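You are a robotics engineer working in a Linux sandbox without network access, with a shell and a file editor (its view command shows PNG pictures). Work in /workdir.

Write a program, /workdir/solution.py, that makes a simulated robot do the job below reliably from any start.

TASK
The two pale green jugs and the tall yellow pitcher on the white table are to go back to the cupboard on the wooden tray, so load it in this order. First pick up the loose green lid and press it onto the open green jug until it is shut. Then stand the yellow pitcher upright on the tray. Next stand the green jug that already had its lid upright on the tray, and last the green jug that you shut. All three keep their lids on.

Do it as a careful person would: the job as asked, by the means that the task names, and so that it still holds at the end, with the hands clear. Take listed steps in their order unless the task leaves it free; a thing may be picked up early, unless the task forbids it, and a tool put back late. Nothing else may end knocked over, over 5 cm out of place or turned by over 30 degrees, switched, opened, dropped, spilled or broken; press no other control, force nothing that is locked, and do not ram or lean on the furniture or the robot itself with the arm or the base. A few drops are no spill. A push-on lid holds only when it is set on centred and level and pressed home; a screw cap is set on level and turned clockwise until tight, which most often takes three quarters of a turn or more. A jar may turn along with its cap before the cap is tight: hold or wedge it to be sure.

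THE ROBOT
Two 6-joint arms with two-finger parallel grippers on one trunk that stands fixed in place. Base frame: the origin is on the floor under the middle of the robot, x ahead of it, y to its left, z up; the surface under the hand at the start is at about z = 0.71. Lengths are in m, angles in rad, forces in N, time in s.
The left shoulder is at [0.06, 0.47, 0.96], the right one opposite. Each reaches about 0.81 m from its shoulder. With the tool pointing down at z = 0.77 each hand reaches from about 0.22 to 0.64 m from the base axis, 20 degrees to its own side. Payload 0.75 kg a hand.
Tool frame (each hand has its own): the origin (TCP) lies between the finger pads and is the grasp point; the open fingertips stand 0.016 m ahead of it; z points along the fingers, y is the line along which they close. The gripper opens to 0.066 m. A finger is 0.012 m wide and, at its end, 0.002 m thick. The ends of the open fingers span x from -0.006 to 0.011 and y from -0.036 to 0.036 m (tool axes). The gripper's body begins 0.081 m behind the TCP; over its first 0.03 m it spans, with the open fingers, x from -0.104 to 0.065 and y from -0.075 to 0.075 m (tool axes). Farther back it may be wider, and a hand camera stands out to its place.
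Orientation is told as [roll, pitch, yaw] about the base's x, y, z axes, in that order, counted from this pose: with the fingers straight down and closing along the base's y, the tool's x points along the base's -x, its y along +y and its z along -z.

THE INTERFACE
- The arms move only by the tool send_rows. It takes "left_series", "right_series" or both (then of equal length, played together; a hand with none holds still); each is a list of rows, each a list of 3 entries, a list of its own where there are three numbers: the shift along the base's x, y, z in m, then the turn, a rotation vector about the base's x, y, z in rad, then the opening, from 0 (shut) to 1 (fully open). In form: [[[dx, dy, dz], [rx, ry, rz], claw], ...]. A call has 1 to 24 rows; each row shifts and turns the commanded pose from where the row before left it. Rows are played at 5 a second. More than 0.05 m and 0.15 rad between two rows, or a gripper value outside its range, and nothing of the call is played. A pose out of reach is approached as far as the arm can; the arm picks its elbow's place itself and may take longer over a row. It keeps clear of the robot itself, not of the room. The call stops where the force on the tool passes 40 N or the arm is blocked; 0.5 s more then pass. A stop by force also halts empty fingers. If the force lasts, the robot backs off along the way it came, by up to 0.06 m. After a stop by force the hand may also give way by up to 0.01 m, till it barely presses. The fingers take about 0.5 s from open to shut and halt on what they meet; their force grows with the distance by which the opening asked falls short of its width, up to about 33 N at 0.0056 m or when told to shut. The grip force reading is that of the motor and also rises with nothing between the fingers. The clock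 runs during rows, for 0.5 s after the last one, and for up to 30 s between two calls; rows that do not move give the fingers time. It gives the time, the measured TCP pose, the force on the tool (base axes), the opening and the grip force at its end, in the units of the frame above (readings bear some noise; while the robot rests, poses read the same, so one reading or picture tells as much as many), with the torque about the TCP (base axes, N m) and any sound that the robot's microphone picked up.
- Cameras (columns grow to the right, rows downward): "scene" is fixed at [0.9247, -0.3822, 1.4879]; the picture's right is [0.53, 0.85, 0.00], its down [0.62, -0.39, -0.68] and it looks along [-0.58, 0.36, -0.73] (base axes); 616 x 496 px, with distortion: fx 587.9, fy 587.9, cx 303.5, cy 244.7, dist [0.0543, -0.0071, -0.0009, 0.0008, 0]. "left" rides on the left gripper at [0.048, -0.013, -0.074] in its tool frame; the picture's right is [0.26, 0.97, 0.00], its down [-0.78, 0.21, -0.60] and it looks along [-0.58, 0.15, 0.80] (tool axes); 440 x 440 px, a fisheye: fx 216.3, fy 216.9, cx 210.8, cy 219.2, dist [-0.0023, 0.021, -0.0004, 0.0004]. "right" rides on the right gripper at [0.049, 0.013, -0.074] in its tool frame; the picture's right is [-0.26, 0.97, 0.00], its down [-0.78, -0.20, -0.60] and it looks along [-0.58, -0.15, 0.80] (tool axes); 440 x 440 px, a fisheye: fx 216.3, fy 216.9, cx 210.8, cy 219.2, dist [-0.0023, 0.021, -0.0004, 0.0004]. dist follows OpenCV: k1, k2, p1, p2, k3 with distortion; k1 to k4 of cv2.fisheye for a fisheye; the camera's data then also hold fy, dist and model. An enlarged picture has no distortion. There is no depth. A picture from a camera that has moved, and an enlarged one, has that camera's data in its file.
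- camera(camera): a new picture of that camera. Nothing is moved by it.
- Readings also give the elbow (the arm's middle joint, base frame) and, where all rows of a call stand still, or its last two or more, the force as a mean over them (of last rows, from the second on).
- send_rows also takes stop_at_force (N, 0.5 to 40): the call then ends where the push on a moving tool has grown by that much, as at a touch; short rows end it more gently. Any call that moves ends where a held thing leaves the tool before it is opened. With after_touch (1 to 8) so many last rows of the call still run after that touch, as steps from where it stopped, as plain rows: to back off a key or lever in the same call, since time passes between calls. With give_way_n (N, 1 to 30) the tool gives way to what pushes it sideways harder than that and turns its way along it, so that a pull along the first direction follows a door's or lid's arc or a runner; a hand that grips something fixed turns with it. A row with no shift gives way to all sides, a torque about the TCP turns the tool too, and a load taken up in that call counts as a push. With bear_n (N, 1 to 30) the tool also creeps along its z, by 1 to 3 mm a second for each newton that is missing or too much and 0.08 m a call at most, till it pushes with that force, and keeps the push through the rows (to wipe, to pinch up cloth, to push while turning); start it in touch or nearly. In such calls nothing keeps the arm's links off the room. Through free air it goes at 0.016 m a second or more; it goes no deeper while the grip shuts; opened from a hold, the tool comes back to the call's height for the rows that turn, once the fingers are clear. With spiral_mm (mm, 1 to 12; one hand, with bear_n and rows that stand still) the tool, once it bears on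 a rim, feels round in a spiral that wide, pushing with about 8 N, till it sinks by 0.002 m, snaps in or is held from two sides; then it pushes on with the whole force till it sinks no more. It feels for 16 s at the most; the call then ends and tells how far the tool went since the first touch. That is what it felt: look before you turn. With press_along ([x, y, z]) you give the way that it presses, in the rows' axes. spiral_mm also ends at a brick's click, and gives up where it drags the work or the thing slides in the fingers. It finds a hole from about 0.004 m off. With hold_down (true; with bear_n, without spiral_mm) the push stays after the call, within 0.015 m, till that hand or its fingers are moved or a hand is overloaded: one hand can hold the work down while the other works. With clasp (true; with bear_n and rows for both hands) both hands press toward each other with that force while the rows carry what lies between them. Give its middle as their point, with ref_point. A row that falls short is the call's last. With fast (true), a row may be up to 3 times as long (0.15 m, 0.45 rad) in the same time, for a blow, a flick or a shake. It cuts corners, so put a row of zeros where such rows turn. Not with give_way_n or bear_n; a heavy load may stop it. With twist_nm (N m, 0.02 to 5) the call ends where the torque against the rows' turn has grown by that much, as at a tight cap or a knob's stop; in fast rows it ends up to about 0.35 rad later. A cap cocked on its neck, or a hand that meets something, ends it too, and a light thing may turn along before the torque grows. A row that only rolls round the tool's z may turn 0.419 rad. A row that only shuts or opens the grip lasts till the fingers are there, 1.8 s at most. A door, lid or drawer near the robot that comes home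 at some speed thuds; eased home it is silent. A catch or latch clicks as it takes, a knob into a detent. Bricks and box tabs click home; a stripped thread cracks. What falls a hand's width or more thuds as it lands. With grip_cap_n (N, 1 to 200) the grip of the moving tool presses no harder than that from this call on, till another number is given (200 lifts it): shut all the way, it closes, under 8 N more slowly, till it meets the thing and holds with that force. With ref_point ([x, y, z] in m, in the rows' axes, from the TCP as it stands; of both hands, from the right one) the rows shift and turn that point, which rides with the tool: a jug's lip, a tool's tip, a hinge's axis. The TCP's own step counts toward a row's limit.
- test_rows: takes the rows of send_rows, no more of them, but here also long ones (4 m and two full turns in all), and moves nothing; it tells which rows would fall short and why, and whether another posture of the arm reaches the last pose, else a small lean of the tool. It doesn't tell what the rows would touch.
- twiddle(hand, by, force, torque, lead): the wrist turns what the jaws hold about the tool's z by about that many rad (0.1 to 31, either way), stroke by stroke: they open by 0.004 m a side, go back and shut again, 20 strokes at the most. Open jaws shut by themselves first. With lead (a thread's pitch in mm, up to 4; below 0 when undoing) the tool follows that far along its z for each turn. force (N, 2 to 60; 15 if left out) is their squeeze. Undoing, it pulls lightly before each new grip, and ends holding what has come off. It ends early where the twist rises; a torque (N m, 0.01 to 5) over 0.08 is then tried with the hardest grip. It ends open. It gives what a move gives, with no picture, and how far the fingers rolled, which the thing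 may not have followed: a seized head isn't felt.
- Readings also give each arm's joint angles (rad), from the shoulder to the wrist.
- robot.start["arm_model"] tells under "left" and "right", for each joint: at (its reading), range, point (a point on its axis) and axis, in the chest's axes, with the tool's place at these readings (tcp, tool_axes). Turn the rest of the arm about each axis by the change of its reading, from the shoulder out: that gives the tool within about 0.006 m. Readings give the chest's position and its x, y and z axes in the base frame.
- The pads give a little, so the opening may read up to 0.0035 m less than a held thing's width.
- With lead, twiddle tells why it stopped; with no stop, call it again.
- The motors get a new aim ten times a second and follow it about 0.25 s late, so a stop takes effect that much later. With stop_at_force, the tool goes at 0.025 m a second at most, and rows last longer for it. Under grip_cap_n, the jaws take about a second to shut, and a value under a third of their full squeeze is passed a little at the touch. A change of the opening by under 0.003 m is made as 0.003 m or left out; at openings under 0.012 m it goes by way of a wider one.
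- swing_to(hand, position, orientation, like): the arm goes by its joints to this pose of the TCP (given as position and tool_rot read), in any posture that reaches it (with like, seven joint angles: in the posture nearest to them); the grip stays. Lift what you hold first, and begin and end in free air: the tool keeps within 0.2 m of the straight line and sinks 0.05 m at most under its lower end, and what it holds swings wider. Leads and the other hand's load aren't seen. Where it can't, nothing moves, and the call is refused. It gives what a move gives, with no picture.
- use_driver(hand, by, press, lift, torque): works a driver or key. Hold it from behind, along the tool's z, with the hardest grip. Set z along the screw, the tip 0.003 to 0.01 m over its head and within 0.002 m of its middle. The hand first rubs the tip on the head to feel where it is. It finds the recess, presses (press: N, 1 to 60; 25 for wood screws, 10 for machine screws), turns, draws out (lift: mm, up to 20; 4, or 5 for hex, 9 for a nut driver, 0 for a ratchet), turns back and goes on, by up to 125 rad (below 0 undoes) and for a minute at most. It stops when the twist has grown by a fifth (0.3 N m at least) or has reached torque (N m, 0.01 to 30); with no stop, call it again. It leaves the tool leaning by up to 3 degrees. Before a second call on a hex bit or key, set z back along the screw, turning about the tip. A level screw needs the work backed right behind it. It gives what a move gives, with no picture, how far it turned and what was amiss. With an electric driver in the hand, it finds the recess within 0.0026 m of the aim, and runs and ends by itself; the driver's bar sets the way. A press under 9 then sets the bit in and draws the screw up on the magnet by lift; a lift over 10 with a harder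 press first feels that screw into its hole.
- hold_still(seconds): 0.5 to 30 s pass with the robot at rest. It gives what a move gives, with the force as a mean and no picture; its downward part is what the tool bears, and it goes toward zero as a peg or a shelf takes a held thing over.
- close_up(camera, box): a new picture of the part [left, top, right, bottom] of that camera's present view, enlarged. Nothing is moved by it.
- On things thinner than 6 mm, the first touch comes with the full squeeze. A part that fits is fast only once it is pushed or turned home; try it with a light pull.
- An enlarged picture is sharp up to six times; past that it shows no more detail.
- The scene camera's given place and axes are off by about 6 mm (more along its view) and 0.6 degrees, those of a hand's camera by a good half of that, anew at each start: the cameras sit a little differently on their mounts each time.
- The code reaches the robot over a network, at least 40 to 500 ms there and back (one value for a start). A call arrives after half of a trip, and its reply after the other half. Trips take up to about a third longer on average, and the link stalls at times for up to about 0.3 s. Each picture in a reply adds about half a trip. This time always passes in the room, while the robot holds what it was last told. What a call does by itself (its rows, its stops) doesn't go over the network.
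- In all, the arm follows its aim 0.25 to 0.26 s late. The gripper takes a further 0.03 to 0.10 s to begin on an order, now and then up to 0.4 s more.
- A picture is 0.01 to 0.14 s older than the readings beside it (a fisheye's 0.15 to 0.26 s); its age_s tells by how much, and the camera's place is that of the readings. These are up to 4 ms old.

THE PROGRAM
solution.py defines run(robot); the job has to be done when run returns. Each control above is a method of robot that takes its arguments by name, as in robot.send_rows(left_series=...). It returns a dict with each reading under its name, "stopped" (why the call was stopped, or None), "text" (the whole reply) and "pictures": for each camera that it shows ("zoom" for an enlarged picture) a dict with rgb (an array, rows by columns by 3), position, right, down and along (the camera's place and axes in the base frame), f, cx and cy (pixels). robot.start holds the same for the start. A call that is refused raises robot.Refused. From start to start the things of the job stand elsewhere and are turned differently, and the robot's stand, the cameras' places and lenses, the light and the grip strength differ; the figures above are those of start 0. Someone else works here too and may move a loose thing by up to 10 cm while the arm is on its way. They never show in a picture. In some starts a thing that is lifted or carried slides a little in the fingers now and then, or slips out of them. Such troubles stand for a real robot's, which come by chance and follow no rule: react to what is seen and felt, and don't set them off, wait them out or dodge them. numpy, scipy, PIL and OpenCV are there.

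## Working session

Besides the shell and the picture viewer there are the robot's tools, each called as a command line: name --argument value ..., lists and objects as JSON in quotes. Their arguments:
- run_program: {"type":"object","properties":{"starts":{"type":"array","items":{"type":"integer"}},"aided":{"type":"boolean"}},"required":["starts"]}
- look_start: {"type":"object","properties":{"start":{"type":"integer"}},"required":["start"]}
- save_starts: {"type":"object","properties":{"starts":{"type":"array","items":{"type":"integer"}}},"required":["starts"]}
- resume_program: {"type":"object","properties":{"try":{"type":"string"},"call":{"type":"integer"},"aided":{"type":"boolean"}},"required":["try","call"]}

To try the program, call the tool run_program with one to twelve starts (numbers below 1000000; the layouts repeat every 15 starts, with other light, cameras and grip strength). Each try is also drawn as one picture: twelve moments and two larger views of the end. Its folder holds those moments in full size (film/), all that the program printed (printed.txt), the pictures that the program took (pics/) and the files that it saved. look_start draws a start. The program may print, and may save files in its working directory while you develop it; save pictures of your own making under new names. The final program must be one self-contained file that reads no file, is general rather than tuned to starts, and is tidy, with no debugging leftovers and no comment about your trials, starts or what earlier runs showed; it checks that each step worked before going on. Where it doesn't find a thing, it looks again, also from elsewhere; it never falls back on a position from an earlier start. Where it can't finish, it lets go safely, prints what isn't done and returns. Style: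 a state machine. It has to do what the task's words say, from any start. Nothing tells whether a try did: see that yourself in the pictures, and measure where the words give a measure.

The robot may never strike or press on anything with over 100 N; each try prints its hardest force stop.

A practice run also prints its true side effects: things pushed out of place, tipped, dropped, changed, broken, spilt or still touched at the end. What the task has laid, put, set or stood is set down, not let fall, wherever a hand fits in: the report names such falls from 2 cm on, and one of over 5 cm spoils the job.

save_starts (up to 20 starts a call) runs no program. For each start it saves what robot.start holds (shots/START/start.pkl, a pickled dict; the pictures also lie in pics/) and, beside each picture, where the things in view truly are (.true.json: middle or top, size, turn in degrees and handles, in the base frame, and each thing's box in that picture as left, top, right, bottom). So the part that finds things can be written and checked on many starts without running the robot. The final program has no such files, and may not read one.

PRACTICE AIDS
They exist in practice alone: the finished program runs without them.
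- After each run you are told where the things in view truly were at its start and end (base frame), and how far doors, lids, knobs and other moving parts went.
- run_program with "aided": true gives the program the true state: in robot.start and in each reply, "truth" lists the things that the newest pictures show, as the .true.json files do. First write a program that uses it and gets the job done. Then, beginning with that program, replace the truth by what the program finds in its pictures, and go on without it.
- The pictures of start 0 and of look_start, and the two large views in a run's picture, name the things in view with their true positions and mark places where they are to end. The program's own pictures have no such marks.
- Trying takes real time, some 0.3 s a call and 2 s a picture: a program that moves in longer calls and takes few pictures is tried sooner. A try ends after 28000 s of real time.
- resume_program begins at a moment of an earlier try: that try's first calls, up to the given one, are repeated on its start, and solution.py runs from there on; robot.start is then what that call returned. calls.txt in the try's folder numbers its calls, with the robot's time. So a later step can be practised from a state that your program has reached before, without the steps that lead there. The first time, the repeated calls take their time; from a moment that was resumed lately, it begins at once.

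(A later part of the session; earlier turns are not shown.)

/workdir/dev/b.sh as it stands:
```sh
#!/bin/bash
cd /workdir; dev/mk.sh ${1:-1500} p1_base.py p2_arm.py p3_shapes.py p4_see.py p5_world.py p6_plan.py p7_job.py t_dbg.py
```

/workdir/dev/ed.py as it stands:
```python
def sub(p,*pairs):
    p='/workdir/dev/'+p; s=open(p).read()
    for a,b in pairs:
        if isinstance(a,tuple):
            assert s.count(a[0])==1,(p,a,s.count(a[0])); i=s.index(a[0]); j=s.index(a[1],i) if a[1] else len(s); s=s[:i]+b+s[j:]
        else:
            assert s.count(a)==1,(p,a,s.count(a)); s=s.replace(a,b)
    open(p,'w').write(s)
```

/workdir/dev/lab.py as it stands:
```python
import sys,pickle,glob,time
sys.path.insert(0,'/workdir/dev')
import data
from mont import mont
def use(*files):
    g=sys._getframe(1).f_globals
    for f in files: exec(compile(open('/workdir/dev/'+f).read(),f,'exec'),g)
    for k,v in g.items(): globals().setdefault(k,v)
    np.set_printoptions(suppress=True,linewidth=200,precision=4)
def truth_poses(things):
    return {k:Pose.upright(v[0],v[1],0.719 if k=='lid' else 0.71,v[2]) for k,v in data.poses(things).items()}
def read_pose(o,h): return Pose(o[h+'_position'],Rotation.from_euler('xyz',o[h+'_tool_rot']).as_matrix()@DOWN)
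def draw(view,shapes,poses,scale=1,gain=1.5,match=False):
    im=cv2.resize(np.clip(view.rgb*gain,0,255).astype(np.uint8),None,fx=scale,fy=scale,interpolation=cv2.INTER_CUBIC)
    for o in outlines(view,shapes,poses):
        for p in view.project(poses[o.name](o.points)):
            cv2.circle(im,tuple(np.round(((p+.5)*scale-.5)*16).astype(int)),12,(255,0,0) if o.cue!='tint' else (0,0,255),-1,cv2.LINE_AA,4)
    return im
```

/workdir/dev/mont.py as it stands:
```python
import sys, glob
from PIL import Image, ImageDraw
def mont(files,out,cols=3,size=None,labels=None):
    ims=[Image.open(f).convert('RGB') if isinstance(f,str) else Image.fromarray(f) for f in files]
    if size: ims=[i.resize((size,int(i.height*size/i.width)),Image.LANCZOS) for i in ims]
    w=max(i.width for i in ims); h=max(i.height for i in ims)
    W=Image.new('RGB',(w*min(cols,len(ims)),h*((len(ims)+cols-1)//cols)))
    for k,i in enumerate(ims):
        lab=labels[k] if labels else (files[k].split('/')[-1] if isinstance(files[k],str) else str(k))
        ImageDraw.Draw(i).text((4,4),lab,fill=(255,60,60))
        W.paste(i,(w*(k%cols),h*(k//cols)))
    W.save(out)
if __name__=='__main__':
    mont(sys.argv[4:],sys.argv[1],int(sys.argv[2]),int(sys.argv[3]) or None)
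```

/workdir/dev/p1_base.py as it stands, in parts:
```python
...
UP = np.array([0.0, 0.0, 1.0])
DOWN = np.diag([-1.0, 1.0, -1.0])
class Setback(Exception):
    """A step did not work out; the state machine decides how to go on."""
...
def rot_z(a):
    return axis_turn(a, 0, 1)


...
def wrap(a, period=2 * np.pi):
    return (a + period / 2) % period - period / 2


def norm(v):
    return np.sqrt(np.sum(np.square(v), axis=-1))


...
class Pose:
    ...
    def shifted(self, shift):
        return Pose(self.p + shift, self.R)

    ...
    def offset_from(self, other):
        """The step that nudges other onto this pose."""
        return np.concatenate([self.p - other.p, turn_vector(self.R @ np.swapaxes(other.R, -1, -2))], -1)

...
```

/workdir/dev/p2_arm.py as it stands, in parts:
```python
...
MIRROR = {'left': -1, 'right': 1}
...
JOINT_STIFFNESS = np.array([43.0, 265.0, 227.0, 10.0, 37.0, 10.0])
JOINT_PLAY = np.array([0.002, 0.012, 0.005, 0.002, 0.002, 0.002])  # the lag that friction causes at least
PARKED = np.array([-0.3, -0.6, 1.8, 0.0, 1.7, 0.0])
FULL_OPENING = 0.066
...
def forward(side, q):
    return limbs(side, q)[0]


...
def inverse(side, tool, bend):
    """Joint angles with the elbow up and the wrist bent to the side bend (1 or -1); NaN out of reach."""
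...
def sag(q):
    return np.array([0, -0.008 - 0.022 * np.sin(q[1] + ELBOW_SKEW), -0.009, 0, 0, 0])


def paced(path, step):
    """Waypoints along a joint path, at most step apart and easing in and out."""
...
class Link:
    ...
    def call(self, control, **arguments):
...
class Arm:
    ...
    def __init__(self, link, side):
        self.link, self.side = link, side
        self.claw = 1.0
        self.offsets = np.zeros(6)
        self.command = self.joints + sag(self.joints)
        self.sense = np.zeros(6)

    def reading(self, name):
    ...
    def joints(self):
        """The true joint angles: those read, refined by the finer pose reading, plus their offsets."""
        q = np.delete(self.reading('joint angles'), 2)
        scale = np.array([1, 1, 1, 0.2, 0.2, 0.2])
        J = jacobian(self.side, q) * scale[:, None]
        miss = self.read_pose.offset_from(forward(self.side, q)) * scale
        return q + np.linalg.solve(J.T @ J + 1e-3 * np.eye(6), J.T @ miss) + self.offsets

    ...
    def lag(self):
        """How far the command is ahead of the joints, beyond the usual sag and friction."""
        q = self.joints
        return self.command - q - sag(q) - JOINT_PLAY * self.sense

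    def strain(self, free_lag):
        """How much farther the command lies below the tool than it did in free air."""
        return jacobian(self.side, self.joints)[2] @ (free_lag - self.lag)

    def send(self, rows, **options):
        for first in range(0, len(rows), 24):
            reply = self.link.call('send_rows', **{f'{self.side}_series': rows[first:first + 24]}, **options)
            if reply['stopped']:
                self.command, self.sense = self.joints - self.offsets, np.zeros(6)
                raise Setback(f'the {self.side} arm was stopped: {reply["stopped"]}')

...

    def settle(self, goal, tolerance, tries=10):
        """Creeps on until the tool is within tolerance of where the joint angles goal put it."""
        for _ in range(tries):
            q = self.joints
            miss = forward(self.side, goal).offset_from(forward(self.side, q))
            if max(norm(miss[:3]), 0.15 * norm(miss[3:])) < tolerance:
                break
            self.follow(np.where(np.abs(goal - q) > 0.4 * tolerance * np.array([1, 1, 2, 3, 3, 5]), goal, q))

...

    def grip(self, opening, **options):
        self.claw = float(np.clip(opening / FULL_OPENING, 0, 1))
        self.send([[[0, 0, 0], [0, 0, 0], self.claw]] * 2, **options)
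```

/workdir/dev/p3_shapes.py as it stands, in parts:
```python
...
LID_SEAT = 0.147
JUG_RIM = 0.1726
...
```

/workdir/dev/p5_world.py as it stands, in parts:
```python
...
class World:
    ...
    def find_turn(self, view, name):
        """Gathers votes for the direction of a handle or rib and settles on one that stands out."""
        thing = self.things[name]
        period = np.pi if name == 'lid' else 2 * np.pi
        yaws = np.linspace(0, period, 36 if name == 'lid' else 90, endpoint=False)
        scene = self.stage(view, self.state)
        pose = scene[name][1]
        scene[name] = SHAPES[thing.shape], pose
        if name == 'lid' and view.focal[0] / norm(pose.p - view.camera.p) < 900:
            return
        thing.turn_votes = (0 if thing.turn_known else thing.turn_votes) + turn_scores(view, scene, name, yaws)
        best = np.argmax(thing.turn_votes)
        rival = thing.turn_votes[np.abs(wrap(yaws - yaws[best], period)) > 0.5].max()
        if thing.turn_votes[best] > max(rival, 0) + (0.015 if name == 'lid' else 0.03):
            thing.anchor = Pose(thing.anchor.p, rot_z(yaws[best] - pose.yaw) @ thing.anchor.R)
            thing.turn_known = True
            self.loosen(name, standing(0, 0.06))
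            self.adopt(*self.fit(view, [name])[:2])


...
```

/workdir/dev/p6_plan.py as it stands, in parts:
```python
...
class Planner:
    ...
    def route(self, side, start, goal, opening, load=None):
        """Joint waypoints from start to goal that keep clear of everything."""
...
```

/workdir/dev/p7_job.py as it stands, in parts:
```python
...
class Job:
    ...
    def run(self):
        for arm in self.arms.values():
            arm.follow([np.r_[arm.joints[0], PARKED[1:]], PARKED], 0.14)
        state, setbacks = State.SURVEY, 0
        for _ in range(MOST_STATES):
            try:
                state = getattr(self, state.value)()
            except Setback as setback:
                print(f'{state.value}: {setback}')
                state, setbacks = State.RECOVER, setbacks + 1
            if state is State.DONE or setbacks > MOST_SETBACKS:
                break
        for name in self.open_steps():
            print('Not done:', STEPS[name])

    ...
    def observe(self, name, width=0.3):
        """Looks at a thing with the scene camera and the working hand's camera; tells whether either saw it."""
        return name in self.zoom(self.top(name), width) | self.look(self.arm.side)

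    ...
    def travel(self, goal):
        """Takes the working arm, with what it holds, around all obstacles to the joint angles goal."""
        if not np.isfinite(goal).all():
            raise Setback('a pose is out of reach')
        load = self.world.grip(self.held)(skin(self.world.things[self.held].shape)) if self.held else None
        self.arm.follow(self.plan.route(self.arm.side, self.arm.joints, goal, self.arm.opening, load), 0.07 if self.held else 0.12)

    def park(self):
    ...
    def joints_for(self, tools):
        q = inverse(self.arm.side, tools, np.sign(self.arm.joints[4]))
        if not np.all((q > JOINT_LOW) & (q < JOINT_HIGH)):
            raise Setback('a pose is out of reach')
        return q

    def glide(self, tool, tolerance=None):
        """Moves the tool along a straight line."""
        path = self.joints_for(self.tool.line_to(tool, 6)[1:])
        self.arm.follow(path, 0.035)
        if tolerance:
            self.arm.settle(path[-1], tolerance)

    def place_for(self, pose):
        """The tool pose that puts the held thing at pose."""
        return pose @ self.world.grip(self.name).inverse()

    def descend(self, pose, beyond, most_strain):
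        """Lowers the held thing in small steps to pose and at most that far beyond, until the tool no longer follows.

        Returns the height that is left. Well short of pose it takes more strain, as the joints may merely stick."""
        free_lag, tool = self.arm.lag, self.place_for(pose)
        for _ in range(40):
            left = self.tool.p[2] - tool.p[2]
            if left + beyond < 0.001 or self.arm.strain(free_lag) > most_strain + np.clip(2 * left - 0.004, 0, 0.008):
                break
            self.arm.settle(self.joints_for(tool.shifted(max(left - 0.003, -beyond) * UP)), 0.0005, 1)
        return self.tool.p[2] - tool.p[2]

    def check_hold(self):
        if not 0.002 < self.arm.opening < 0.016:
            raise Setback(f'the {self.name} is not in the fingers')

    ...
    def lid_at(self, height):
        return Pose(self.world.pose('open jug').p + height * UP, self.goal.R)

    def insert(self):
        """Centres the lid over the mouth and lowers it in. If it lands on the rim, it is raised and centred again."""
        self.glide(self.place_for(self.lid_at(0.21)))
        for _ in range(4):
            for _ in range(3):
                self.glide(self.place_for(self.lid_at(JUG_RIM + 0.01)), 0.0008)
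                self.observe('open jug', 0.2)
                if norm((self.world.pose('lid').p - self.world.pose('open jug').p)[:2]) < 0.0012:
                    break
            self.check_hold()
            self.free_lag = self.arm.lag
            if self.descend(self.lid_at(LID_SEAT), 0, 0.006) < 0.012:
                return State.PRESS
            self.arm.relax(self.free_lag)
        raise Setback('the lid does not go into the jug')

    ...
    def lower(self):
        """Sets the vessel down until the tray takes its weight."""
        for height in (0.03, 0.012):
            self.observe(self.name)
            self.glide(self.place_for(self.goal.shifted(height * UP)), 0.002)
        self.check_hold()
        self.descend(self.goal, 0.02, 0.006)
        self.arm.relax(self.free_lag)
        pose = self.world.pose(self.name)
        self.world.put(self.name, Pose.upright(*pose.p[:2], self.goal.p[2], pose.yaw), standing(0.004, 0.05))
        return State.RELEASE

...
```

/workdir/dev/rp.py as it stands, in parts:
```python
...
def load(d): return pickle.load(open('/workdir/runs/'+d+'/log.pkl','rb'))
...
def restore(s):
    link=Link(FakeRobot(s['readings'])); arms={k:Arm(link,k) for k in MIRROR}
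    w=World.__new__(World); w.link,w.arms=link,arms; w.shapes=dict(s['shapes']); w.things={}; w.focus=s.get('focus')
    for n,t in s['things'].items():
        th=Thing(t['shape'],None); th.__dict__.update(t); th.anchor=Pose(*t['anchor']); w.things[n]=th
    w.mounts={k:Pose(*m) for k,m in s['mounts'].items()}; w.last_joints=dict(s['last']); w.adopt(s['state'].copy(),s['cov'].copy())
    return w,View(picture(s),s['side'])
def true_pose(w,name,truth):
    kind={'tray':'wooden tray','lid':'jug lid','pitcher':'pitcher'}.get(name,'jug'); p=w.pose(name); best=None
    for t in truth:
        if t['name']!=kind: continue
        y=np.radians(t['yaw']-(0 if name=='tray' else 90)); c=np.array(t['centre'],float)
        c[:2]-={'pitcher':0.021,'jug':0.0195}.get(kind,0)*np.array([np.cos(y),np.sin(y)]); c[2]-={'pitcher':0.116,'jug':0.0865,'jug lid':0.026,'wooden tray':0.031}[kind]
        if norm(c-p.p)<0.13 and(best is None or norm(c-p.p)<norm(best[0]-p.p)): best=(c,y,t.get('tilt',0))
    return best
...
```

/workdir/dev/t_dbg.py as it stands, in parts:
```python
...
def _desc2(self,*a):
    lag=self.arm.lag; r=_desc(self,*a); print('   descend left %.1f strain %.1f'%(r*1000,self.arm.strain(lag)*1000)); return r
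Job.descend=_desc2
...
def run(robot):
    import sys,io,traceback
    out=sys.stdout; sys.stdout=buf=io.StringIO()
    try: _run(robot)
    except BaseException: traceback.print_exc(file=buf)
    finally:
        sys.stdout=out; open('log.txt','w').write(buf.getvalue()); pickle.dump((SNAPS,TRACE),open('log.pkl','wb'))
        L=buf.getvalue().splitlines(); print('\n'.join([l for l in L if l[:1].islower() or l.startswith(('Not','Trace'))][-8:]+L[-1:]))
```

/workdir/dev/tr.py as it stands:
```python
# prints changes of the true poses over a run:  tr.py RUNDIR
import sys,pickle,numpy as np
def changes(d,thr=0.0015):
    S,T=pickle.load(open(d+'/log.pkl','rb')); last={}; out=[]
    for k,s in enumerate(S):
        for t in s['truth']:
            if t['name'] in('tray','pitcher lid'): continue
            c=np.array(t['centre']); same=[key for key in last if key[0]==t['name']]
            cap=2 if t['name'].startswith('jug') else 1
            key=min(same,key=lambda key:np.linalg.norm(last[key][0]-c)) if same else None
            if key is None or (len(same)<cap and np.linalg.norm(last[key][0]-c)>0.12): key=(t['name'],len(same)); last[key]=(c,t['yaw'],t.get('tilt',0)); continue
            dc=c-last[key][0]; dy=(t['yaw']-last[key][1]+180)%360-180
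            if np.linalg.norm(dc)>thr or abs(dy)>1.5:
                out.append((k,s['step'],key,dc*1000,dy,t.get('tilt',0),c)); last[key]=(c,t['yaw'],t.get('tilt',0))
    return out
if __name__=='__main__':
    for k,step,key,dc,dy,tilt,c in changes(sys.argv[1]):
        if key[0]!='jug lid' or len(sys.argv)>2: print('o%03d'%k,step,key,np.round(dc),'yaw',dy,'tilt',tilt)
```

```bash
cd /workdir; export OMP_NUM_THREADS=1; cat > /tmp/e.py <<'EOF'
import sys; sys.path.insert(0,'dev')
from rp import *
for r in (1,5,6):
    S,T=load('015_start%d'%r)
    for t in T[-7:]: print(r,t['n'],t['state'],t['side'],np.round(t['q'],2),np.round(t['cmd']-t['q']+t['off'],3),t['tool'],t['stopped'])
S,T=load('015_start4')
for t in T:
    if t['state'] in('lower','release') and t['n']<135 and t['n']>90: print(t['n'],t['state'],np.round(t['cmd']-t['q']+t['off'],3),t['tool'],t['f'])
EOF
python3 /tmp/e.py | cut -c1-170; grep -A12 -m1 "LOWER pitcher" runs/015_start4/log.txt; cd runs; python3 ../dev/mont.py /tmp/m.png 4 400 015_start1/o052.jpg 015_start1/o053.jpg 015_start6/o018.jpg 015_start6/o019.jpg
```

```text
1 192 take left [-1.15  0.24  0.28  2.67  1.43  1.81] [ 22.976   6.593  19.322 -28.954 -33.58   -1.008] [0.2016 0.5658 1.6092] None
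1 193 take left [-2.05 -0.49  1.16  3.01  1.53  2.08] [ 23.872   7.331  18.449 -29.295 -33.688  -1.285] [0.1095 0.433  1.6166] None
1 194 take left [-2.07 -0.5   1.18  3.02  1.54  2.09] [ 23.888   7.337  18.429 -29.303 -33.693  -1.297] [0.1074 0.4352 1.615 ] None
1 195 take left [-0.93  0.58  1.66  3.01  2.13  2.34] [ 25.349   7.275  19.352 -32.536 -37.204  -3.631] [0.3597 0.834  1.1885] None
1 196 take left [-0.86  0.7   1.54  3.01  2.11  2.44] [ 25.284   7.152  19.471 -32.537 -37.177  -3.733] [0.4026 0.8368 1.159 ] None
1 197 take left [-0.86  0.71  1.54  3.01  2.1   2.47] [ 25.279   7.152  19.468 -32.537 -37.171  -3.759] [0.4052 0.836  1.1579] None
1 198 take left [-0.57  0.56  1.93  2.64  1.62  2.88] [ 24.988   7.3    19.081 -32.16  -36.694  -4.169] [0.5542 0.6705 1.0587] None
5 117 study right [-0.27 -0.48  1.74  0.1   1.69  0.09] [-0.028 -0.138  0.06  -0.097  0.003 -0.094] [ 0.2938 -0.5143  1.1486] None
5 118 study right [-0.3  -0.6   1.8   0.01  1.7  -0.01] [ 0.003 -0.017  0.004 -0.005 -0.004  0.003] [ 0.2586 -0.5299  1.1561] None
5 119 study left [-0.3  -0.61  1.82 -0.01  1.69 -0.  ] [-0.002 -0.002 -0.02   0.007  0.007 -0.   ] [0.2565 0.5322 1.153 ] None
5 120 study left [ 0.77  0.35  1.16 -0.    1.48  0.  ] [ 0.001  0.002 -0.038  0.009  0.012  0.   ] [0.4097 0.128  1.0396] None
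5 122 reach left [ 0.19 -0.01  2.57 -0.43  0.01  0.11] [ 0.312  0.553 -0.059  0.294 -1.349 -0.107] [0.3834 0.4084 0.8413] None
5 123 reach left [ 0.19 -0.01  2.57 -0.47 -0.    0.15] [ 0.312  0.553 -0.06   0.331 -1.338 -0.145] [0.3847 0.4069 0.8423] None
5 126 take left [ 0.19 -0.01  2.57 -0.48  0.    0.15] [ 0.31   0.554 -0.06   0.334 -1.338 -0.149] [0.3851 0.4066 0.842 ] None
6 32 study right [ 0.9   0.55  1.23 -0.    1.08  0.01] [ 0.001 -0.006 -0.019  0.004 -0.002 -0.006] [ 0.4063 -0.0314  0.9337] None
6 34 reach right [ 1.01  0.83  1.   -0.24  1.19  1.13] [ 0.004 -0.015 -0.005 -0.003 -0.001  0.005] [ 0.4065 -0.0051  0.8499] None
6 37 take right [ 1.01  0.84  0.98 -0.24  1.2   1.14] [ 0.003 -0.017 -0.001 -0.001 -0.003  0.002] [ 0.4078 -0.0037  0.8472] None
6 38 take right [ 1.01  0.84  0.98 -0.25  1.21  1.16] [ 0.004 -0.024 -0.006 -0.004 -0.     0.003] [ 0.4058 -0.0049  0.847 ] None
6 39 take right [ 1.    0.9   0.98 -0.25  1.15  1.16] [-0.001 -0.012 -0.007 -0.01  -0.01   0.004] [ 0.4141 -0.005   0.8172] None
6 40 take right [ 1.    0.9   0.97 -0.26  1.14  1.17] [-0.001 -0.008 -0.005 -0.005 -0.002  0.001] [ 0.4174 -0.0034  0.8173] None
6 41 take right [ 1.    0.91  0.97 -0.26  1.15  1.17] [-0.002 -0.012 -0.004  0.005  0.001 -0.002] [ 0.4161 -0.0057  0.8132] None
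98 lower [ 0.004 -0.009 -0.007  0.013 -0.001 -0.01 ] [ 0.562  -0.1515  0.9347] [2.5, -0.4, 3.1]
99 lower [ 0.004 -0.007 -0.008  0.014  0.001 -0.007] [ 0.5613 -0.1515  0.9329] [3.6, -1.0, 2.6]
102 lower [-0.    -0.013 -0.006  0.013 -0.003 -0.012] [ 0.5606 -0.1509  0.9128] [-8.5, -3.6, 3.5]
103 lower [-0.001 -0.043 -0.006  0.009 -0.004 -0.009] [ 0.5617 -0.1519  0.912 ] [18.0, 5.1, -3.3]
104 lower [ 0.    -0.048 -0.006  0.006 -0.005 -0.008] [ 0.5616 -0.1528  0.911 ] [11.2, 3.6, -7.1]
105 lower [ 0.005 -0.053 -0.011  0.007 -0.001 -0.007] [ 0.5617 -0.153   0.9102] [25.7, 5.2, -7.6]
106 lower [ 0.005 -0.058 -0.022  0.007  0.006 -0.001] [ 0.5612 -0.1515  0.9105] [0.5, -0.6, -10.5]
107 lower [ 0.001 -0.064 -0.01   0.009  0.    -0.01 ] [ 0.5623 -0.1509  0.9141] [-1.6, 0.4, -10.7]
108 lower [-0.002 -0.059 -0.008  0.013 -0.001 -0.01 ] [ 0.5608 -0.1515  0.9118] [25.4, 7.2, -9.7]
109 lower [-0.002 -0.023 -0.026  0.011  0.005 -0.005] [ 0.5618 -0.1517  0.9133] [-16.4, -1.9, -1.1]
110 lower [-0.002 -0.016 -0.025  0.005  0.008  0.001] [ 0.5627 -0.1516  0.9145] [-17.7, -3.6, -0.3]
111 lower [-0.001 -0.014 -0.014  0.003  0.002  0.   ] [ 0.5622 -0.1518  0.9156] [-10.1, -1.9, 1.9]
112 lower [ 0.    -0.017  0.001  0.004 -0.008 -0.006] [ 0.5622 -0.1519  0.9137] [-10.5, -2.5, 2.6]
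113 lower [-0.001 -0.016  0.     0.001 -0.003 -0.   ] [ 0.5621 -0.1521  0.9097] [-3.3, -1.9, 2.6]
114 release [-0.    -0.016 -0.005  0.003 -0.     0.001] [ 0.5617 -0.1524  0.9081] [-10.7, -1.7, 2.8]
115 release [-0.003 -0.052 -0.008  0.001  0.     0.001] [ 0.5775 -0.2214  0.9274] [-2.2, 1.3, -8.1]
LOWER pitcher call 95 t 147 w 0.0099
  o031 scene 0.2s +T(10.5 4.7 0) -J +P(15.1 6.2 z0.1 t1.2/1.0 1) -O
  o032 right 0.7s -T +J(10.2 4.9 0) -P(14.3 5.5 z-0.9 t1.0/1.0 1) -O
  o033 scene 0.6s +T(10.5 4.6 0) -J +P(12.3 5.4 z0.1 t0.2/0.0 1) -O
  o034 right 0.8s -T +J(10.1 4.5 0) -P(11.6 4.8 z-0.9 t0.1/0.0 0) -O
   descend left 11.1 strain 14.5
RELEASE pitcher call 113 t 165 w 0.0099
  o035 scene 1.2s +T(10.4 5.4 0) -J +P(11.4 6.0 -0) -O
  o036 right 2.0s +T(10.6 5.4 0) +J(9.5 5.1 0) +P(11.4 6.1 -0) -O
CHOOSE pitcher call 117 t 169 w 0.0341
STUDY lidded jug call 117 t 169 w 0.0341
   grasp left 1 lean 70 U skew 0 handle v -0.3
  o037 left 0.8s +T +J(7.2 5.6 1) -P -O
```

View /tmp/m.png

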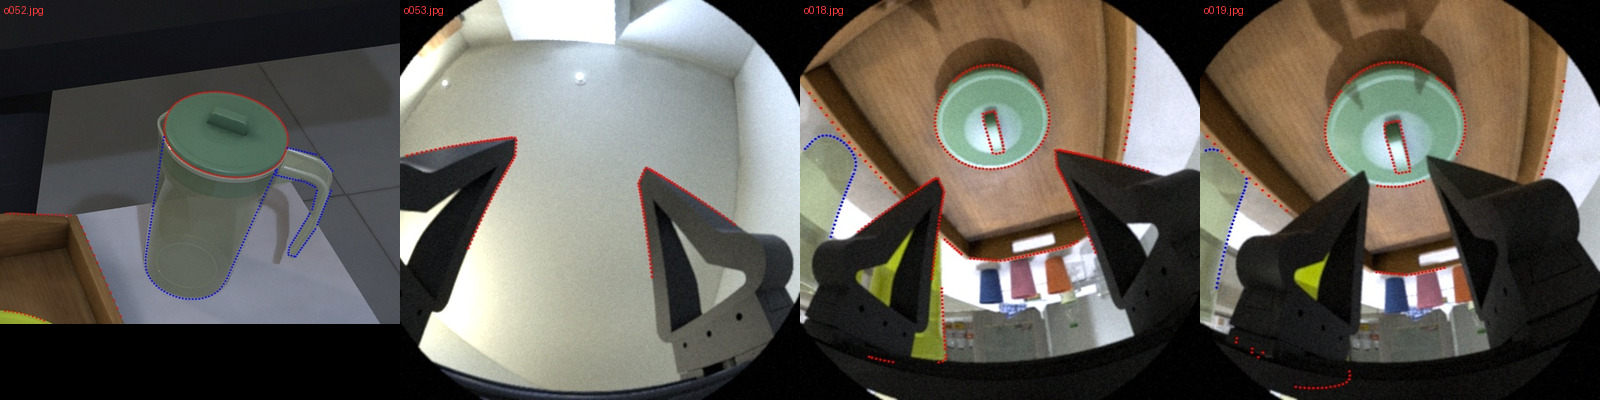

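```bash
cd /workdir; export OMP_NUM_THREADS=1; cat > dev/fr.py <<'EOF'
from rp import *
import sys
rows=[]
for d in sorted(glob.glob('/workdir/runs/%s_start*'%sys.argv[1])):
    S,T=load(d.split('/')[-1]); o=d.split('_')[-1]
    for side in MIRROR:
        R=[]
        TT=[t for t in T if t['side']==side]
        for a,b,c in zip(TT,TT[1:],TT[2:]):
            if np.array_equal(b['cmd'],c['cmd']) and c['n']==b['n']+1 and abs(c['w']-b['w'])<0.002: continue
            qa,qb=a['q']-a['off'],b['q']-b['off']; lag=b['cmd']-qb-sag(qb); dq=qb-qa
            if np.abs(lag).max()>0.1 or b['state'] in('press','insert') or b['w']<0.02: continue
            R.append((dq,lag))
        if len(R)<8: continue
        dq,lag=map(np.array,zip(*R)); s=''
        for j in range(6):
            up,dn=lag[(dq[:,j]>0.004)&(dq[:,j]<0.15),j],lag[(dq[:,j]<-0.004)&(dq[:,j]>-0.15),j]
            if len(up) and len(dn): s+=' |%4.0f %3.0f'%((np.median(up)+np.median(dn))*500,(np.median(up)-np.median(dn))*500)
            else: s+=' |   -   -'
        print('%-8s'%o,side[0],s,len(R))
EOF
python3 dev/fr.py '01[45]'
```

```text
start0   l  |   0   4 |  -6  21 |   9   3 |   6   1 |  -5  -1 |   2   5 11
start0   r  |   3   3 |  -2  19 |   3   6 |   4   1 |  -3   3 |   1  -0 41
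start1   r  |  -2   2 |   3  17 |  -7   4 |   1   2 |   5   2 |  -0  -1 42
start2   l  |  -2   3 |   2  15 |  -4   2 |   6  -0 |   3   2 |  -2   4 33
start2   r  |   3   0 |  -4  15 |   5  10 |   1   1 |  -4   4 |   1   1 11
start3   l  |   1   3 | -14  21 |   -   - |   6   3 |  -4  -0 |   0   2 9
start3   r  |   1   3 |  -5  19 |   4   7 |   2   2 |  -2   4 |   4   2 39
start4   l  |   8   3 | -15  18 |  10   7 |  10  -2 | -11   4 |  10   2 10
start4   r  |   0   4 |  -3  21 |   6   7 |   1   4 |  -1   5 |   3   3 38
start5   r  |   2   3 |  -1  21 |   3   7 |   1   5 |  -0   4 |   1   0 30
start6   r  |   0   2 |   -   - |   -   - |   3   3 |   1   2 |   -   - 16
start7   l  |  -1   3 |   2  18 |  -3   6 |   2   1 |   5   1 |   0   6 43
start7   r  |  -5   1 |  -3  12 |   2   6 |   2   3 |   4   3 |   6  -4 23
start8   l  |  -2   5 |  -2  14 |   -   - |  -6  11 |  -3  -3 |   3   8 9
start8   r  |   3   2 |  -1  18 |   4   5 |   3   4 |  -3   3 |   3   1 32
```

```bash
cd /workdir; export OMP_NUM_THREADS=1; python3 - <<'EOF'
import sys; sys.path.insert(0,'dev')
from ed import sub
sub('p2_arm.py',
(("JOINT_PLAY =","PARKED ="),'''JOINT_PLAY = np.array([[0.002, 0.012, 0.005, 0.002, 0.002, 0.002],  # the lag that friction causes at once
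                       [0.001, 0.006, 0.001, 0.000, 0.001, 0.000]])  # and what it adds on a longer way
'''),
("        self.sense = np.zeros(6)\n","        self.sense = np.zeros((2, 6))\n"),
("q - sag(q) - JOINT_PLAY * self.sense","q - sag(q) - np.sum(JOINT_PLAY * self.sense, 0)"),
(("    def send(self","    def settle"),'''    def send(self, rows):
        for first in range(0, len(rows), 24):
            reply = self.link.call('send_rows', **{f'{self.side}_series': rows[first:first + 24]})
            if reply['stopped']:
                self.swing(self.joints)
                raise Setback(f'the {self.side} arm was stopped: {reply["stopped"]}')

    def swing(self, q):
        """Goes to the joint angles q by the joints themselves, which also sets the command afresh."""
        self.command, self.sense = q - self.offsets + sag(q), np.zeros((2, 6))
        pose = forward(self.side, self.command)
        self.link.call('swing_to', hand=self.side, position=pose.p.tolist(), like=np.insert(self.command, 2, 0).tolist(),
                       orientation=Rotation.from_matrix(pose.R @ DOWN).as_euler('xyz').tolist())

    def play(self, commands):
        """Sends joint commands as rows and checks that the arm keeps up with them."""
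        for first in range(0, len(commands), 20):
            batch, rows = commands[first:first + 20], []
            poses = forward(self.side, np.vstack([self.command, batch]))
            for step in poses[1:].offset_from(poses[:-1]):
                count = int(max(norm(step[:3]) / 0.049, norm(step[3:]) / 0.149)) + 1
                rows += [[(step[:3] / count).tolist(), (step[3:] / count).tolist(), self.claw]] * count
            self.command = batch[-1]
            self.send(rows)
            if np.abs(self.lag).max() > 0.3:
                self.swing(self.joints)
                raise Setback(f'the {self.side} arm did not follow')

    def follow(self, path, step=0.06):
        """Goes from the present joint angles through those of the path."""
        q, lag, commands = self.joints, self.lag, []
        for waypoint in paced(np.vstack([q, path]), step):
            self.sense = np.clip(self.sense + (waypoint - q) / [[0.001], [0.015]], -1, 1)
            q = waypoint
            commands.append(q + lag + sag(q) + np.sum(JOINT_PLAY * self.sense, 0))
        self.play(np.array(commands))

'''),
("def grip(self, opening, **options)","def grip(self, opening)"),("* 2, **options)","* 2)"))
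sub('p5_world.py',("rot_z(yaws[best] - pose.yaw) @","rot_z(wrap(yaws[best] - pose.yaw, period)) @"))
sub('p7_job.py',
("""        self.arm.follow(self.plan.route(self.arm.side, self.arm.joints, goal, self.arm.opening, load), 0.07 if self.held else 0.12)
""","""        path, step = self.plan.route(self.arm.side, self.arm.joints, goal, self.arm.opening, load), 0.07 if self.held else 0.12
        if path[0, 4] * path[1, 4] < 0:  # rows do not take the wrist through straight
            self.arm.follow(path[0], step)
            self.arm.swing(path[1])
            path = path[2:]
        self.arm.follow(path, step)
"""),
(("    def descend(self","    def check_hold"),'''    def descend(self, touch, depth, most_strain):
        """Lowers the held thing in small steps to where it may touch and on by depth, until the tool no longer follows.

        Returns how far below the touch it got."""
        tool = self.place_for(touch)
        first_lag = free_lag = self.arm.lag
        for _ in range(50):
            height = self.tool.p[2] - tool.p[2]
            if height > 0.003:
                free_lag = self.arm.lag
            if height + depth < 0.001 or self.arm.strain(free_lag) > most_strain or self.arm.strain(first_lag) > 0.035:
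                break
            self.arm.settle(self.joints_for(tool.shifted(max(height - 0.003, -depth) * UP)), 0.0005, 1)
        return tool.p[2] - self.tool.p[2]

'''),
("self.descend(self.lid_at(LID_SEAT), 0, 0.006) < 0.012","self.descend(self.lid_at(JUG_RIM), JUG_RIM - LID_SEAT, 0.012) > 0.014"),
("""        for height in (0.03, 0.012):
            self.observe(self.name)
            self.glide(self.place_for(self.goal.shifted(height * UP)), 0.002)
""","""        for height in (0.035, 0.02):
            self.observe(self.name)
            self.glide(self.place_for(self.goal.shifted(height * UP)))
"""),
("            arm.follow([np.r_[arm.joints[0], PARKED[1:]], PARKED], 0.14)\n","            arm.follow([np.r_[arm.joints[0], PARKED[1:]], PARKED], 0.14)\n            arm.swing(PARKED)\n"))
sub('t_dbg.py',("descend left %.1f","descend below %.1f"),("[-8:]+L[-1:])","[-8:])"))
EOF
cat > dev/sm.py <<'EOF'
# one-line summaries of runs: unexpected true movements, setbacks
import sys,glob,re,pickle,numpy as np
sys.path.insert(0,'/workdir/dev')
from tr import changes
for d in sorted(glob.glob('/workdir/runs/%s_start*'%sys.argv[1]),key=lambda d:(d.split('_')[0],int(d.split('start')[-1]))):
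    L=open(d+'/log.txt').read().splitlines(); S,T=pickle.load(open(d+'/log.pkl','rb')); o=[]
    held={}
    for k,step,key,dc,dy,tilt,c in changes(d,0.003):
        s=S[k]; carried=[n for n,t in s['things'].items() if t['carrier']]
        kind={'lid':'jug lid','pitcher':'pitcher'}
        if key[0]=='jug lid' and c[2]>0.8: continue
        if carried and kind.get(carried[0],'jug')==key[0] and c[2]>{'jug':0.80,'pitcher':0.83,'jug lid':0.7}[key[0]]: continue
        if step=='release' and dc[2]<-8: continue
        o.append('o%03d %s %s(%.0f %.0f %.0f y%.0f t%s)'%(k,step,key[0],*dc,dy,tilt))
    g=[re.sub(r' +',' ',l.replace('grasp','').replace('right','r').replace('left','l').replace('lean ','').replace(' handle','').replace('skew ','s')).strip() for i,l in enumerate(L) if l.startswith('   grasp') and L[i-1].startswith('REACH')]
    de=[l.split()[2]+'/'+l.split()[4] for l in L if 'descend' in l]
    print(d.split('/')[-1],'pics',len(S),'|',' '.join(de),'|','; '.join(g) if len(sys.argv)>2 else '','|',' '.join(o),'|',[l for l in L if l[:1].islower() or l.startswith('Trace')][:6])
EOF
python3 dev/sm.py 015 | cut -c1-300; dev/b.sh
```

```text
015_start1 pics 54 | 4.7/14.2 -0.6/8.4 |  | o047 lower plastic cup(-20 100 0 y40 t0) o049 release plastic cup(20 -100 0 y-40 t0) o050 release plastic cup(-20 100 0 y40 t0) o050 release plastic cup(20 -100 0 y-40 t0) | ['take: a pose is out of reach']
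015_start2 pics 61 | 2.6/9.4 0.3/9.1 -2.6/8.0 -4.4/7.3 |  | o026 lower plastic cup(57 85 0 y40 t0) o028 lower plastic cup(-57 -85 0 y-40 t0) o029 lower plastic cup(57 85 0 y40 t0) o029 lower plastic cup(-57 -85 0 y-40 t0) o030 release plastic cup(57 85 0 y40 t0) o030 release plastic cup(-57 -85 0 y-
015_start3 pics 64 | -0.3/2.4 -1.9/6.2 -2.1/6.2 -1.9/8.2 |  | o031 lower plastic cup(-20 100 0 y40 t0) o033 release plastic cup(20 -100 0 y-40 t0) o034 release plastic cup(-20 100 0 y40 t0) o034 release plastic cup(20 -100 0 y-40 t0) | []
015_start4 pics 66 | 0.6/4.3 11.1/14.5 -2.9/8.3 -2.8/7.6 |  |  | []
015_start5 pics 40 | 0.9/1.4 0.9/7.4 |  | o033 lower plastic cup(-20 100 0 y40 t0) o035 release plastic cup(20 -100 0 y-40 t0) o036 release plastic cup(-20 100 0 y40 t0) o036 release plastic cup(20 -100 0 y-40 t0) | ['take: a pose is out of reach']
015_start6 pics 20 |  |  |  | ['take: a pose is out of reach']
015_start7 pics 70 | 3.5/13.0 -0.0/6.4 0.3/6.4 -2.6/6.7 |  | o035 lower plastic cup(57 85 0 y40 t0) o039 release plastic cup(92 49 0 y40 t0) o040 release plastic cup(-92 -49 0 y-40 t0) o040 release plastic cup(92 49 0 y40 t0) | []
015_start8 pics 62 | 0.5/1.5 -3.0/6.9 0.6/8.2 -3.2/6.0 |  | o029 lower plastic cup(-20 100 0 y40 t0) o031 release plastic cup(20 -100 0 y-40 t0) o032 release plastic cup(-20 100 0 y40 t0) o032 release plastic cup(20 -100 0 y-40 t0) o040 lower jug(-100 -311 -73 y106 t0) o041 lower jug(-100 -310 -73 y
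built
```

```bash
cd /workdir; export OMP_NUM_THREADS=1; cat > dev/sm.py <<'EOF'
# one-line summaries of runs: true movements of things that are not carried, slides in the grip, setbacks
import sys,re
sys.path.insert(0,'/workdir/dev')
from rp import *
def events(S):
    last={}; o=[]; pend={}
    for k,s in enumerate(S):
        w,_=restore(dict(s,pic=dict(s['pic'],rgb=cv2.imencode('.png',np.zeros((4,4,3),np.uint8))[1])))
        for n,th in w.things.items():
            t=true_pose(w,n,s['truth'])
            if t is None: continue
            if th.carrier:
                rel=w.tool(th.carrier).inverse()(t[0]); key=('c',n)
                if key in last and norm(rel-last[key][0])>0.008 and last[key][1]==k-1: o.append('o%03d %s SLIDE %s %s t%s'%(k,s['step'],n,np.round((rel-last[key][0])*1000),t[2]))
                last[key]=(rel,k); last.pop(n,None); continue
            if n in last:
                d=(t[0]-last[n][0])*1000; a=np.degrees(wrap(t[1]-last[n][1]))
                if norm(d)>4 or abs(a)>4 or abs(t[2]-last[n][2])>3: o.append('o%03d %s %s(%.0f %.0f %.0f y%.0f t%s)'%(k,s['step'],n,*d,a,t[2])); last[n]=t
            else: last[n]=t
    return o
if __name__=='__main__':
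  for d in sorted(glob.glob('/workdir/runs/%s_start*'%sys.argv[1]),key=lambda d:(d.split('_')[0],int(d.split('start')[-1]))):
    L=open(d+'/log.txt').read().splitlines(); S,T=load(d.split('/')[-1])
    g=[re.sub(r' +',' ',l.replace('grasp','').replace('right','r').replace('left','l').replace('lean ','').replace(' handle','').replace('skew ','s')).strip() for i,l in enumerate(L) if l.startswith('   grasp') and L[i-1].startswith('REACH')]
    de=['%.0f/%.0f'%(float(l.split()[2]),float(l.split()[4])) for l in L if 'descend' in l]
    print(d.split('/')[-1],len(S),'|',' '.join(de),'|','; '.join(g) if len(sys.argv)>2 else '','|','; '.join(events(S)[:8]),'|',[l[:60] for l in L if l[:1].islower() or l.startswith('Trace')][:5] or '')
EOF
python3 dev/sm.py 015 | cut -c1-300
```

```text
015_start1 54 | 5/14 -1/8 |  |  | ['take: a pose is out of reach']
015_start2 61 | 3/9 0/9 -3/8 -4/7 |  |  | 
015_start3 64 | -0/2 -2/6 -2/6 -2/8 |  | o029 lower SLIDE pitcher [ 1. -9.  3.] t1 | 
015_start4 66 | 1/4 11/14 -3/8 -3/8 |  | o031 lower SLIDE pitcher [-2. -8. -1.] t1 | 
015_start5 40 | 1/1 1/7 |  |  | ['take: a pose is out of reach']
015_start6 20 |  |  |  | ['take: a pose is out of reach']
015_start7 70 | 4/13 -0/6 0/6 -3/7 |  | o035 lower SLIDE pitcher [-0.  5. 10.] t2 | 
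015_start8 62 | 0/2 -3/7 1/8 -3/6 |  | o027 lower SLIDE pitcher [ -1.  -7. -10.] t3 | 
```

run_program --starts '[1,5,6,9,10,11,12,13,14]' --aided true

```text
start 1: the program ran to its end; ended at 388 s after 260 calls; force stops 0; side effects: none; picture: runs/016_start1/film.png
truly, at the start (base frame, m): jug middle [0.431, -0.374, 0.797], turned -90.0 degrees; pitcher middle [0.639, -0.364, 0.826], turned -90.0 degrees; tray top [0.54, -0.144, 0.719], turned 0.0 degrees; jug middle [0.402, 0.113, 0.797], turned 146.0 degrees; jug lid middle [0.391, 0.097, 0.882], turned 146.0 degrees; jug lid middle [0.48, -0.144, 0.745], turned -90.0 degrees; pitcher lid middle [0.66, -0.364, 0.938], turned -90.0 degrees; wooden tray middle [0.54, -0.144, 0.741], turned 0.0 degrees
truly, at the end (base frame, m): jug middle [0.408, -0.21, 0.806], turned -60.0 degrees; pitcher middle [0.626, -0.194, 0.835], turned -47.0 degrees; tray top [0.54, -0.143, 0.719], turned 0.0 degrees; jug middle [0.519, -0.064, 0.806], turned 168.0 degrees

start 5: the program ran to its end; ended at 325 s after 197 calls; force stops 0; side effects: none; picture: runs/016_start5/film.png
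truly, at the start (base frame, m): jug middle [0.43, -0.39, 0.797], turned -90.0 degrees; pitcher middle [0.639, -0.38, 0.826], turned -90.0 degrees; tray top [0.54, -0.16, 0.719], turned 0.0 degrees; jug middle [0.422, 0.142, 0.797], turned 143.0 degrees; jug lid middle [0.41, 0.127, 0.882], turned 143.0 degrees; jug lid middle [0.48, -0.16, 0.745], turned -90.0 degrees; pitcher lid middle [0.66, -0.38, 0.938], turned -90.0 degrees; wooden tray middle [0.54, -0.16, 0.741], turned 0.0 degrees
truly, at the end (base frame, m): jug middle [0.403, -0.222, 0.806], turned -74.0 degrees; pitcher middle [0.63, -0.215, 0.835], turned -32.0 degrees; tray top [0.54, -0.16, 0.719], turned 0.0 degrees; jug middle [0.526, -0.082, 0.806], turned 157.0 degrees; jug lid middle [0.421, -0.217, 0.891], turned -61.0 degrees

start 6: the program ran to its end; ended at 345 s after 215 calls; force stops 0; side effects: none; picture: runs/016_start6/film.png
truly, at the start (base frame, m): jug middle [0.38, -0.237, 0.797], turned -90.0 degrees; pitcher middle [0.589, -0.227, 0.826], turned -90.0 degrees; tray top [0.49, -0.007, 0.719], turned 0.0 degrees; jug middle [0.322, 0.268, 0.797], turned 114.0 degrees; jug lid middle [0.304, 0.26, 0.882], turned 114.0 degrees; jug lid middle [0.43, -0.007, 0.745], turned -90.0 degrees; wooden tray middle [0.49, -0.007, 0.741], turned 0.0 degrees; pitcher lid middle [0.61, -0.227, 0.938], turned -90.0 degrees
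truly, at the end (base frame, m): jug middle [0.353, -0.072, 0.806], turned -60.0 degrees; pitcher middle [0.572, -0.055, 0.835], turned -62.0 degrees; tray top [0.49, -0.007, 0.719], turned 0.0 degrees; jug middle [0.487, 0.06, 0.806], turned 113.0 degrees

start 9: the program ran to its end; ended at 417 s after 212 calls; force stops 0; side effects: none; picture: runs/016_start9/film.png
truly, at the start (base frame, m): jug middle [0.431, -0.394, 0.797], turned -90.0 degrees; pitcher middle [0.639, -0.384, 0.826], turned -90.0 degrees; tray top [0.54, -0.164, 0.719], turned 0.0 degrees; jug middle [0.393, 0.135, 0.797], turned -132.0 degrees; jug lid middle [0.407, 0.122, 0.882], turned -132.0 degrees; jug lid middle [0.48, -0.164, 0.745], turned -90.0 degrees; pitcher lid middle [0.66, -0.384, 0.938], turned -90.0 degrees; wooden tray middle [0.54, -0.164, 0.741], turned 0.0 degrees
truly, at the end (base frame, m): jug middle [0.404, -0.225, 0.806], turned -74.0 degrees; pitcher middle [0.623, -0.215, 0.835], turned -57.0 degrees; jug middle [0.502, -0.103, 0.806], turned -86.0 degrees; jug lid middle [0.422, -0.22, 0.891], turned -58.0 degrees

start 10: the program ran to its end; ended at 385 s after 259 calls; force stops 0; side effects: none; picture: runs/016_start10/film.png
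truly, at the start (base frame, m): jug middle [0.43, -0.303, 0.797], turned -90.0 degrees; pitcher middle [0.639, -0.293, 0.826], turned -90.0 degrees; tray top [0.54, -0.073, 0.719], turned 0.0 degrees; jug middle [0.386, 0.224, 0.797], turned -46.0 degrees; jug lid middle [0.4, 0.238, 0.882], turned -46.0 degrees; jug lid middle [0.48, -0.073, 0.745], turned -90.0 degrees; pitcher lid middle [0.66, -0.293, 0.938], turned -90.0 degrees; wooden tray middle [0.54, -0.073, 0.741], turned 0.0 degrees
truly, at the end (base frame, m): jug middle [0.404, -0.136, 0.806], turned -75.0 degrees; pitcher middle [0.641, -0.117, 0.835], turned -77.0 degrees; tray top [0.54, -0.073, 0.719], turned 0.0 degrees; jug middle [0.51, 0.001, 0.806], turned -157.0 degrees

start 11: the program ran to its end; ended at 455 s after 250 calls; force stops 0; side effects: none; picture: runs/016_start11/film.png
truly, at the start (base frame, m): jug middle [0.296, -0.101, 0.797], turned -135.0 degrees; pitcher middle [0.45, -0.241, 0.826], turned -135.0 degrees; tray top [0.536, -0.016, 0.719], turned -45.0 degrees; jug middle [0.692, 0.332, 0.797], turned 111.0 degrees; pitcher lid middle [0.465, -0.256, 0.938], turned -135.0 degrees; jug lid middle [0.494, 0.027, 0.745], turned -135.0 degrees; wooden tray middle [0.536, -0.016, 0.741], turned -45.0 degrees; jug lid middle [0.674, 0.325, 0.882], turned 111.0 degrees
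truly, at the end (base frame, m): jug middle [0.397, 0.038, 0.806], turned -125.0 degrees; pitcher middle [0.563, -0.122, 0.835], turned -76.0 degrees; tray top [0.536, -0.016, 0.719], turned -45.0 degrees; jug middle [0.585, 0.043, 0.806], turned 91.0 degrees

start 12: the program ran to its end; ended at 369 s after 213 calls; force stops 0; side effects: none; picture: runs/016_start12/film.png
truly, at the start (base frame, m): jug middle [0.431, -0.333, 0.797], turned -90.0 degrees; pitcher middle [0.639, -0.323, 0.826], turned -90.0 degrees; tray top [0.54, -0.103, 0.719], turned 0.0 degrees; jug middle [0.414, 0.158, 0.797], turned 8.0 degrees; jug lid middle [0.411, 0.177, 0.882], turned 8.0 degrees; pitcher lid middle [0.66, -0.323, 0.938], turned -90.0 degrees; jug lid middle [0.48, -0.103, 0.745], turned -90.0 degrees; wooden tray middle [0.54, -0.103, 0.741], turned 0.0 degrees
truly, at the end (base frame, m): jug middle [0.407, -0.17, 0.806], turned -62.0 degrees; pitcher middle [0.642, -0.143, 0.835], turned -77.0 degrees; tray top [0.54, -0.103, 0.719], turned 0.0 degrees; jug middle [0.534, -0.059, 0.806], turned -14.0 degrees

start 13: the program ran to its end; ended at 339 s after 216 calls; force stops 0; side effects: none; picture: runs/016_start13/film.png
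truly, at the start (base frame, m): jug middle [0.431, -0.298, 0.797], turned -90.0 degrees; pitcher middle [0.639, -0.288, 0.826], turned -90.0 degrees; tray top [0.54, -0.068, 0.719], turned 0.0 degrees; jug middle [0.393, 0.232, 0.797], turned -127.0 degrees; jug lid middle [0.409, 0.22, 0.882], turned -127.0 degrees; pitcher lid middle [0.66, -0.288, 0.938], turned -90.0 degrees; jug lid middle [0.48, -0.068, 0.745], turned -90.0 degrees; wooden tray middle [0.54, -0.068, 0.741], turned 0.0 degrees
truly, at the end (base frame, m): jug middle [0.408, -0.135, 0.806], turned -61.0 degrees; pitcher middle [0.642, -0.113, 0.835], turned -75.0 degrees; tray top [0.54, -0.068, 0.719], turned 0.0 degrees; jug middle [0.506, -0.001, 0.806], turned -111.0 degrees

start 14: the program ran to its end; ended at 332 s after 222 calls; force stops 0; side effects: none; picture: runs/016_start14/film.png
truly, at the start (base frame, m): jug middle [0.381, -0.261, 0.797], turned -90.0 degrees; pitcher middle [0.589, -0.251, 0.826], turned -90.0 degrees; tray top [0.49, -0.031, 0.719], turned 0.0 degrees; jug middle [0.369, 0.238, 0.797], turned 46.0 degrees; jug lid middle [0.355, 0.252, 0.882], turned 46.0 degrees; jug lid middle [0.43, -0.031, 0.745], turned -90.0 degrees; wooden tray middle [0.49, -0.031, 0.741], turned 0.0 degrees; pitcher lid middle [0.61, -0.251, 0.938], turned -90.0 degrees
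truly, at the end (base frame, m): jug middle [0.355, -0.097, 0.806], turned -60.0 degrees; pitcher middle [0.573, -0.079, 0.835], turned -61.0 degrees; tray top [0.49, -0.031, 0.719], turned 0.0 degrees; jug middle [0.484, 0.034, 0.806], turned 104.0 degrees
```

```bash
cd /workdir; export OMP_NUM_THREADS=1; python3 dev/sm.py 016 g | cut -c1-420
```

```text
016_start1 81 | 25/-0 2/8 -2/5 3/7 | r 1 15 d s0 rib v 1.0; r 1 70 U s11 v -0.8; l -1 80 d s-11 v -0.8; r 1 80 U s0 v -0.1 | o046 lower SLIDE pitcher [-1. 11. -0.] t3 | 
016_start5 60 | 26/0 2/8 -1/8 0/8 | r 1 15 d s0 rib v 1.0; r 1 70 U s11 v -0.8; l -1 80 d s0 v -0.7; r 1 80 U s0 v -0.0 |  | 
016_start6 69 | 25/2 2/5 2/9 2/7 | r 1 15 d s0 rib v 1.0; r 1 70 U s0 v -0.5; l 1 80 U s0 v -0.0; r 1 80 U s0 v -0.0 | o034 lower SLIDE pitcher [-5. -9. -5.] t1 | 
016_start9 62 | 25/3 2/9 2/9 3/7 | r 1 15 d s0 rib v 1.0; r 1 70 U s0 v -0.7; l 1 70 U s11 v -0.3; r 1 80 U s0 v -0.0 | o041 lower SLIDE lidded jug [ 8. -6. -2.] t1 | 
016_start10 84 | 25/0 2/9 0/8 2/7 | r 1 15 d s0 rib v 1.0; r 1 70 U s0 v -0.5; l 1 35 U s-32 v -2.3; r 1 80 U s0 v -0.1 | o061 lower SLIDE lidded jug [-12.  -3.  -9.] t1 | 
016_start11 70 | 26/6 1/8 0/8 3/7 | l 1 25 d s0 rib v 0.7; r -1 80 d s0 v -1.0; l 1 45 d s0 rib v -3.8; l 1 70 d s11 v -0.8 |  | 
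016_start12 65 | 25/1 1/6 2/8 3/8 | r 1 15 d s0 rib v 1.0; r 1 70 U s0 v -0.5; r 1 70 d s11 v -0.8; r 1 80 U s0 v -0.0 | o030 lower SLIDE pitcher [-2. -8. -1.] t1 | 
016_start13 71 | 25/1 1/9 -0/6 4/8 | r 1 15 d s0 rib v 1.0; r 1 70 U s0 v -0.4; l 1 80 U s11 v -0.2; r 1 80 U s0 v -0.0 | o048 lower SLIDE lidded jug [-2.  6.  7.] t4; o050 lower SLIDE lidded jug [ 5. -7. -4.] t2 | 
016_start14 67 | 25/2 0/10 3/9 2/8 | r 1 15 d s0 rib v 1.0; r 1 70 U s0 v -0.5; l 1 70 U s0 v -0.4; r 1 80 U s0 v -0.0 |  | 
```

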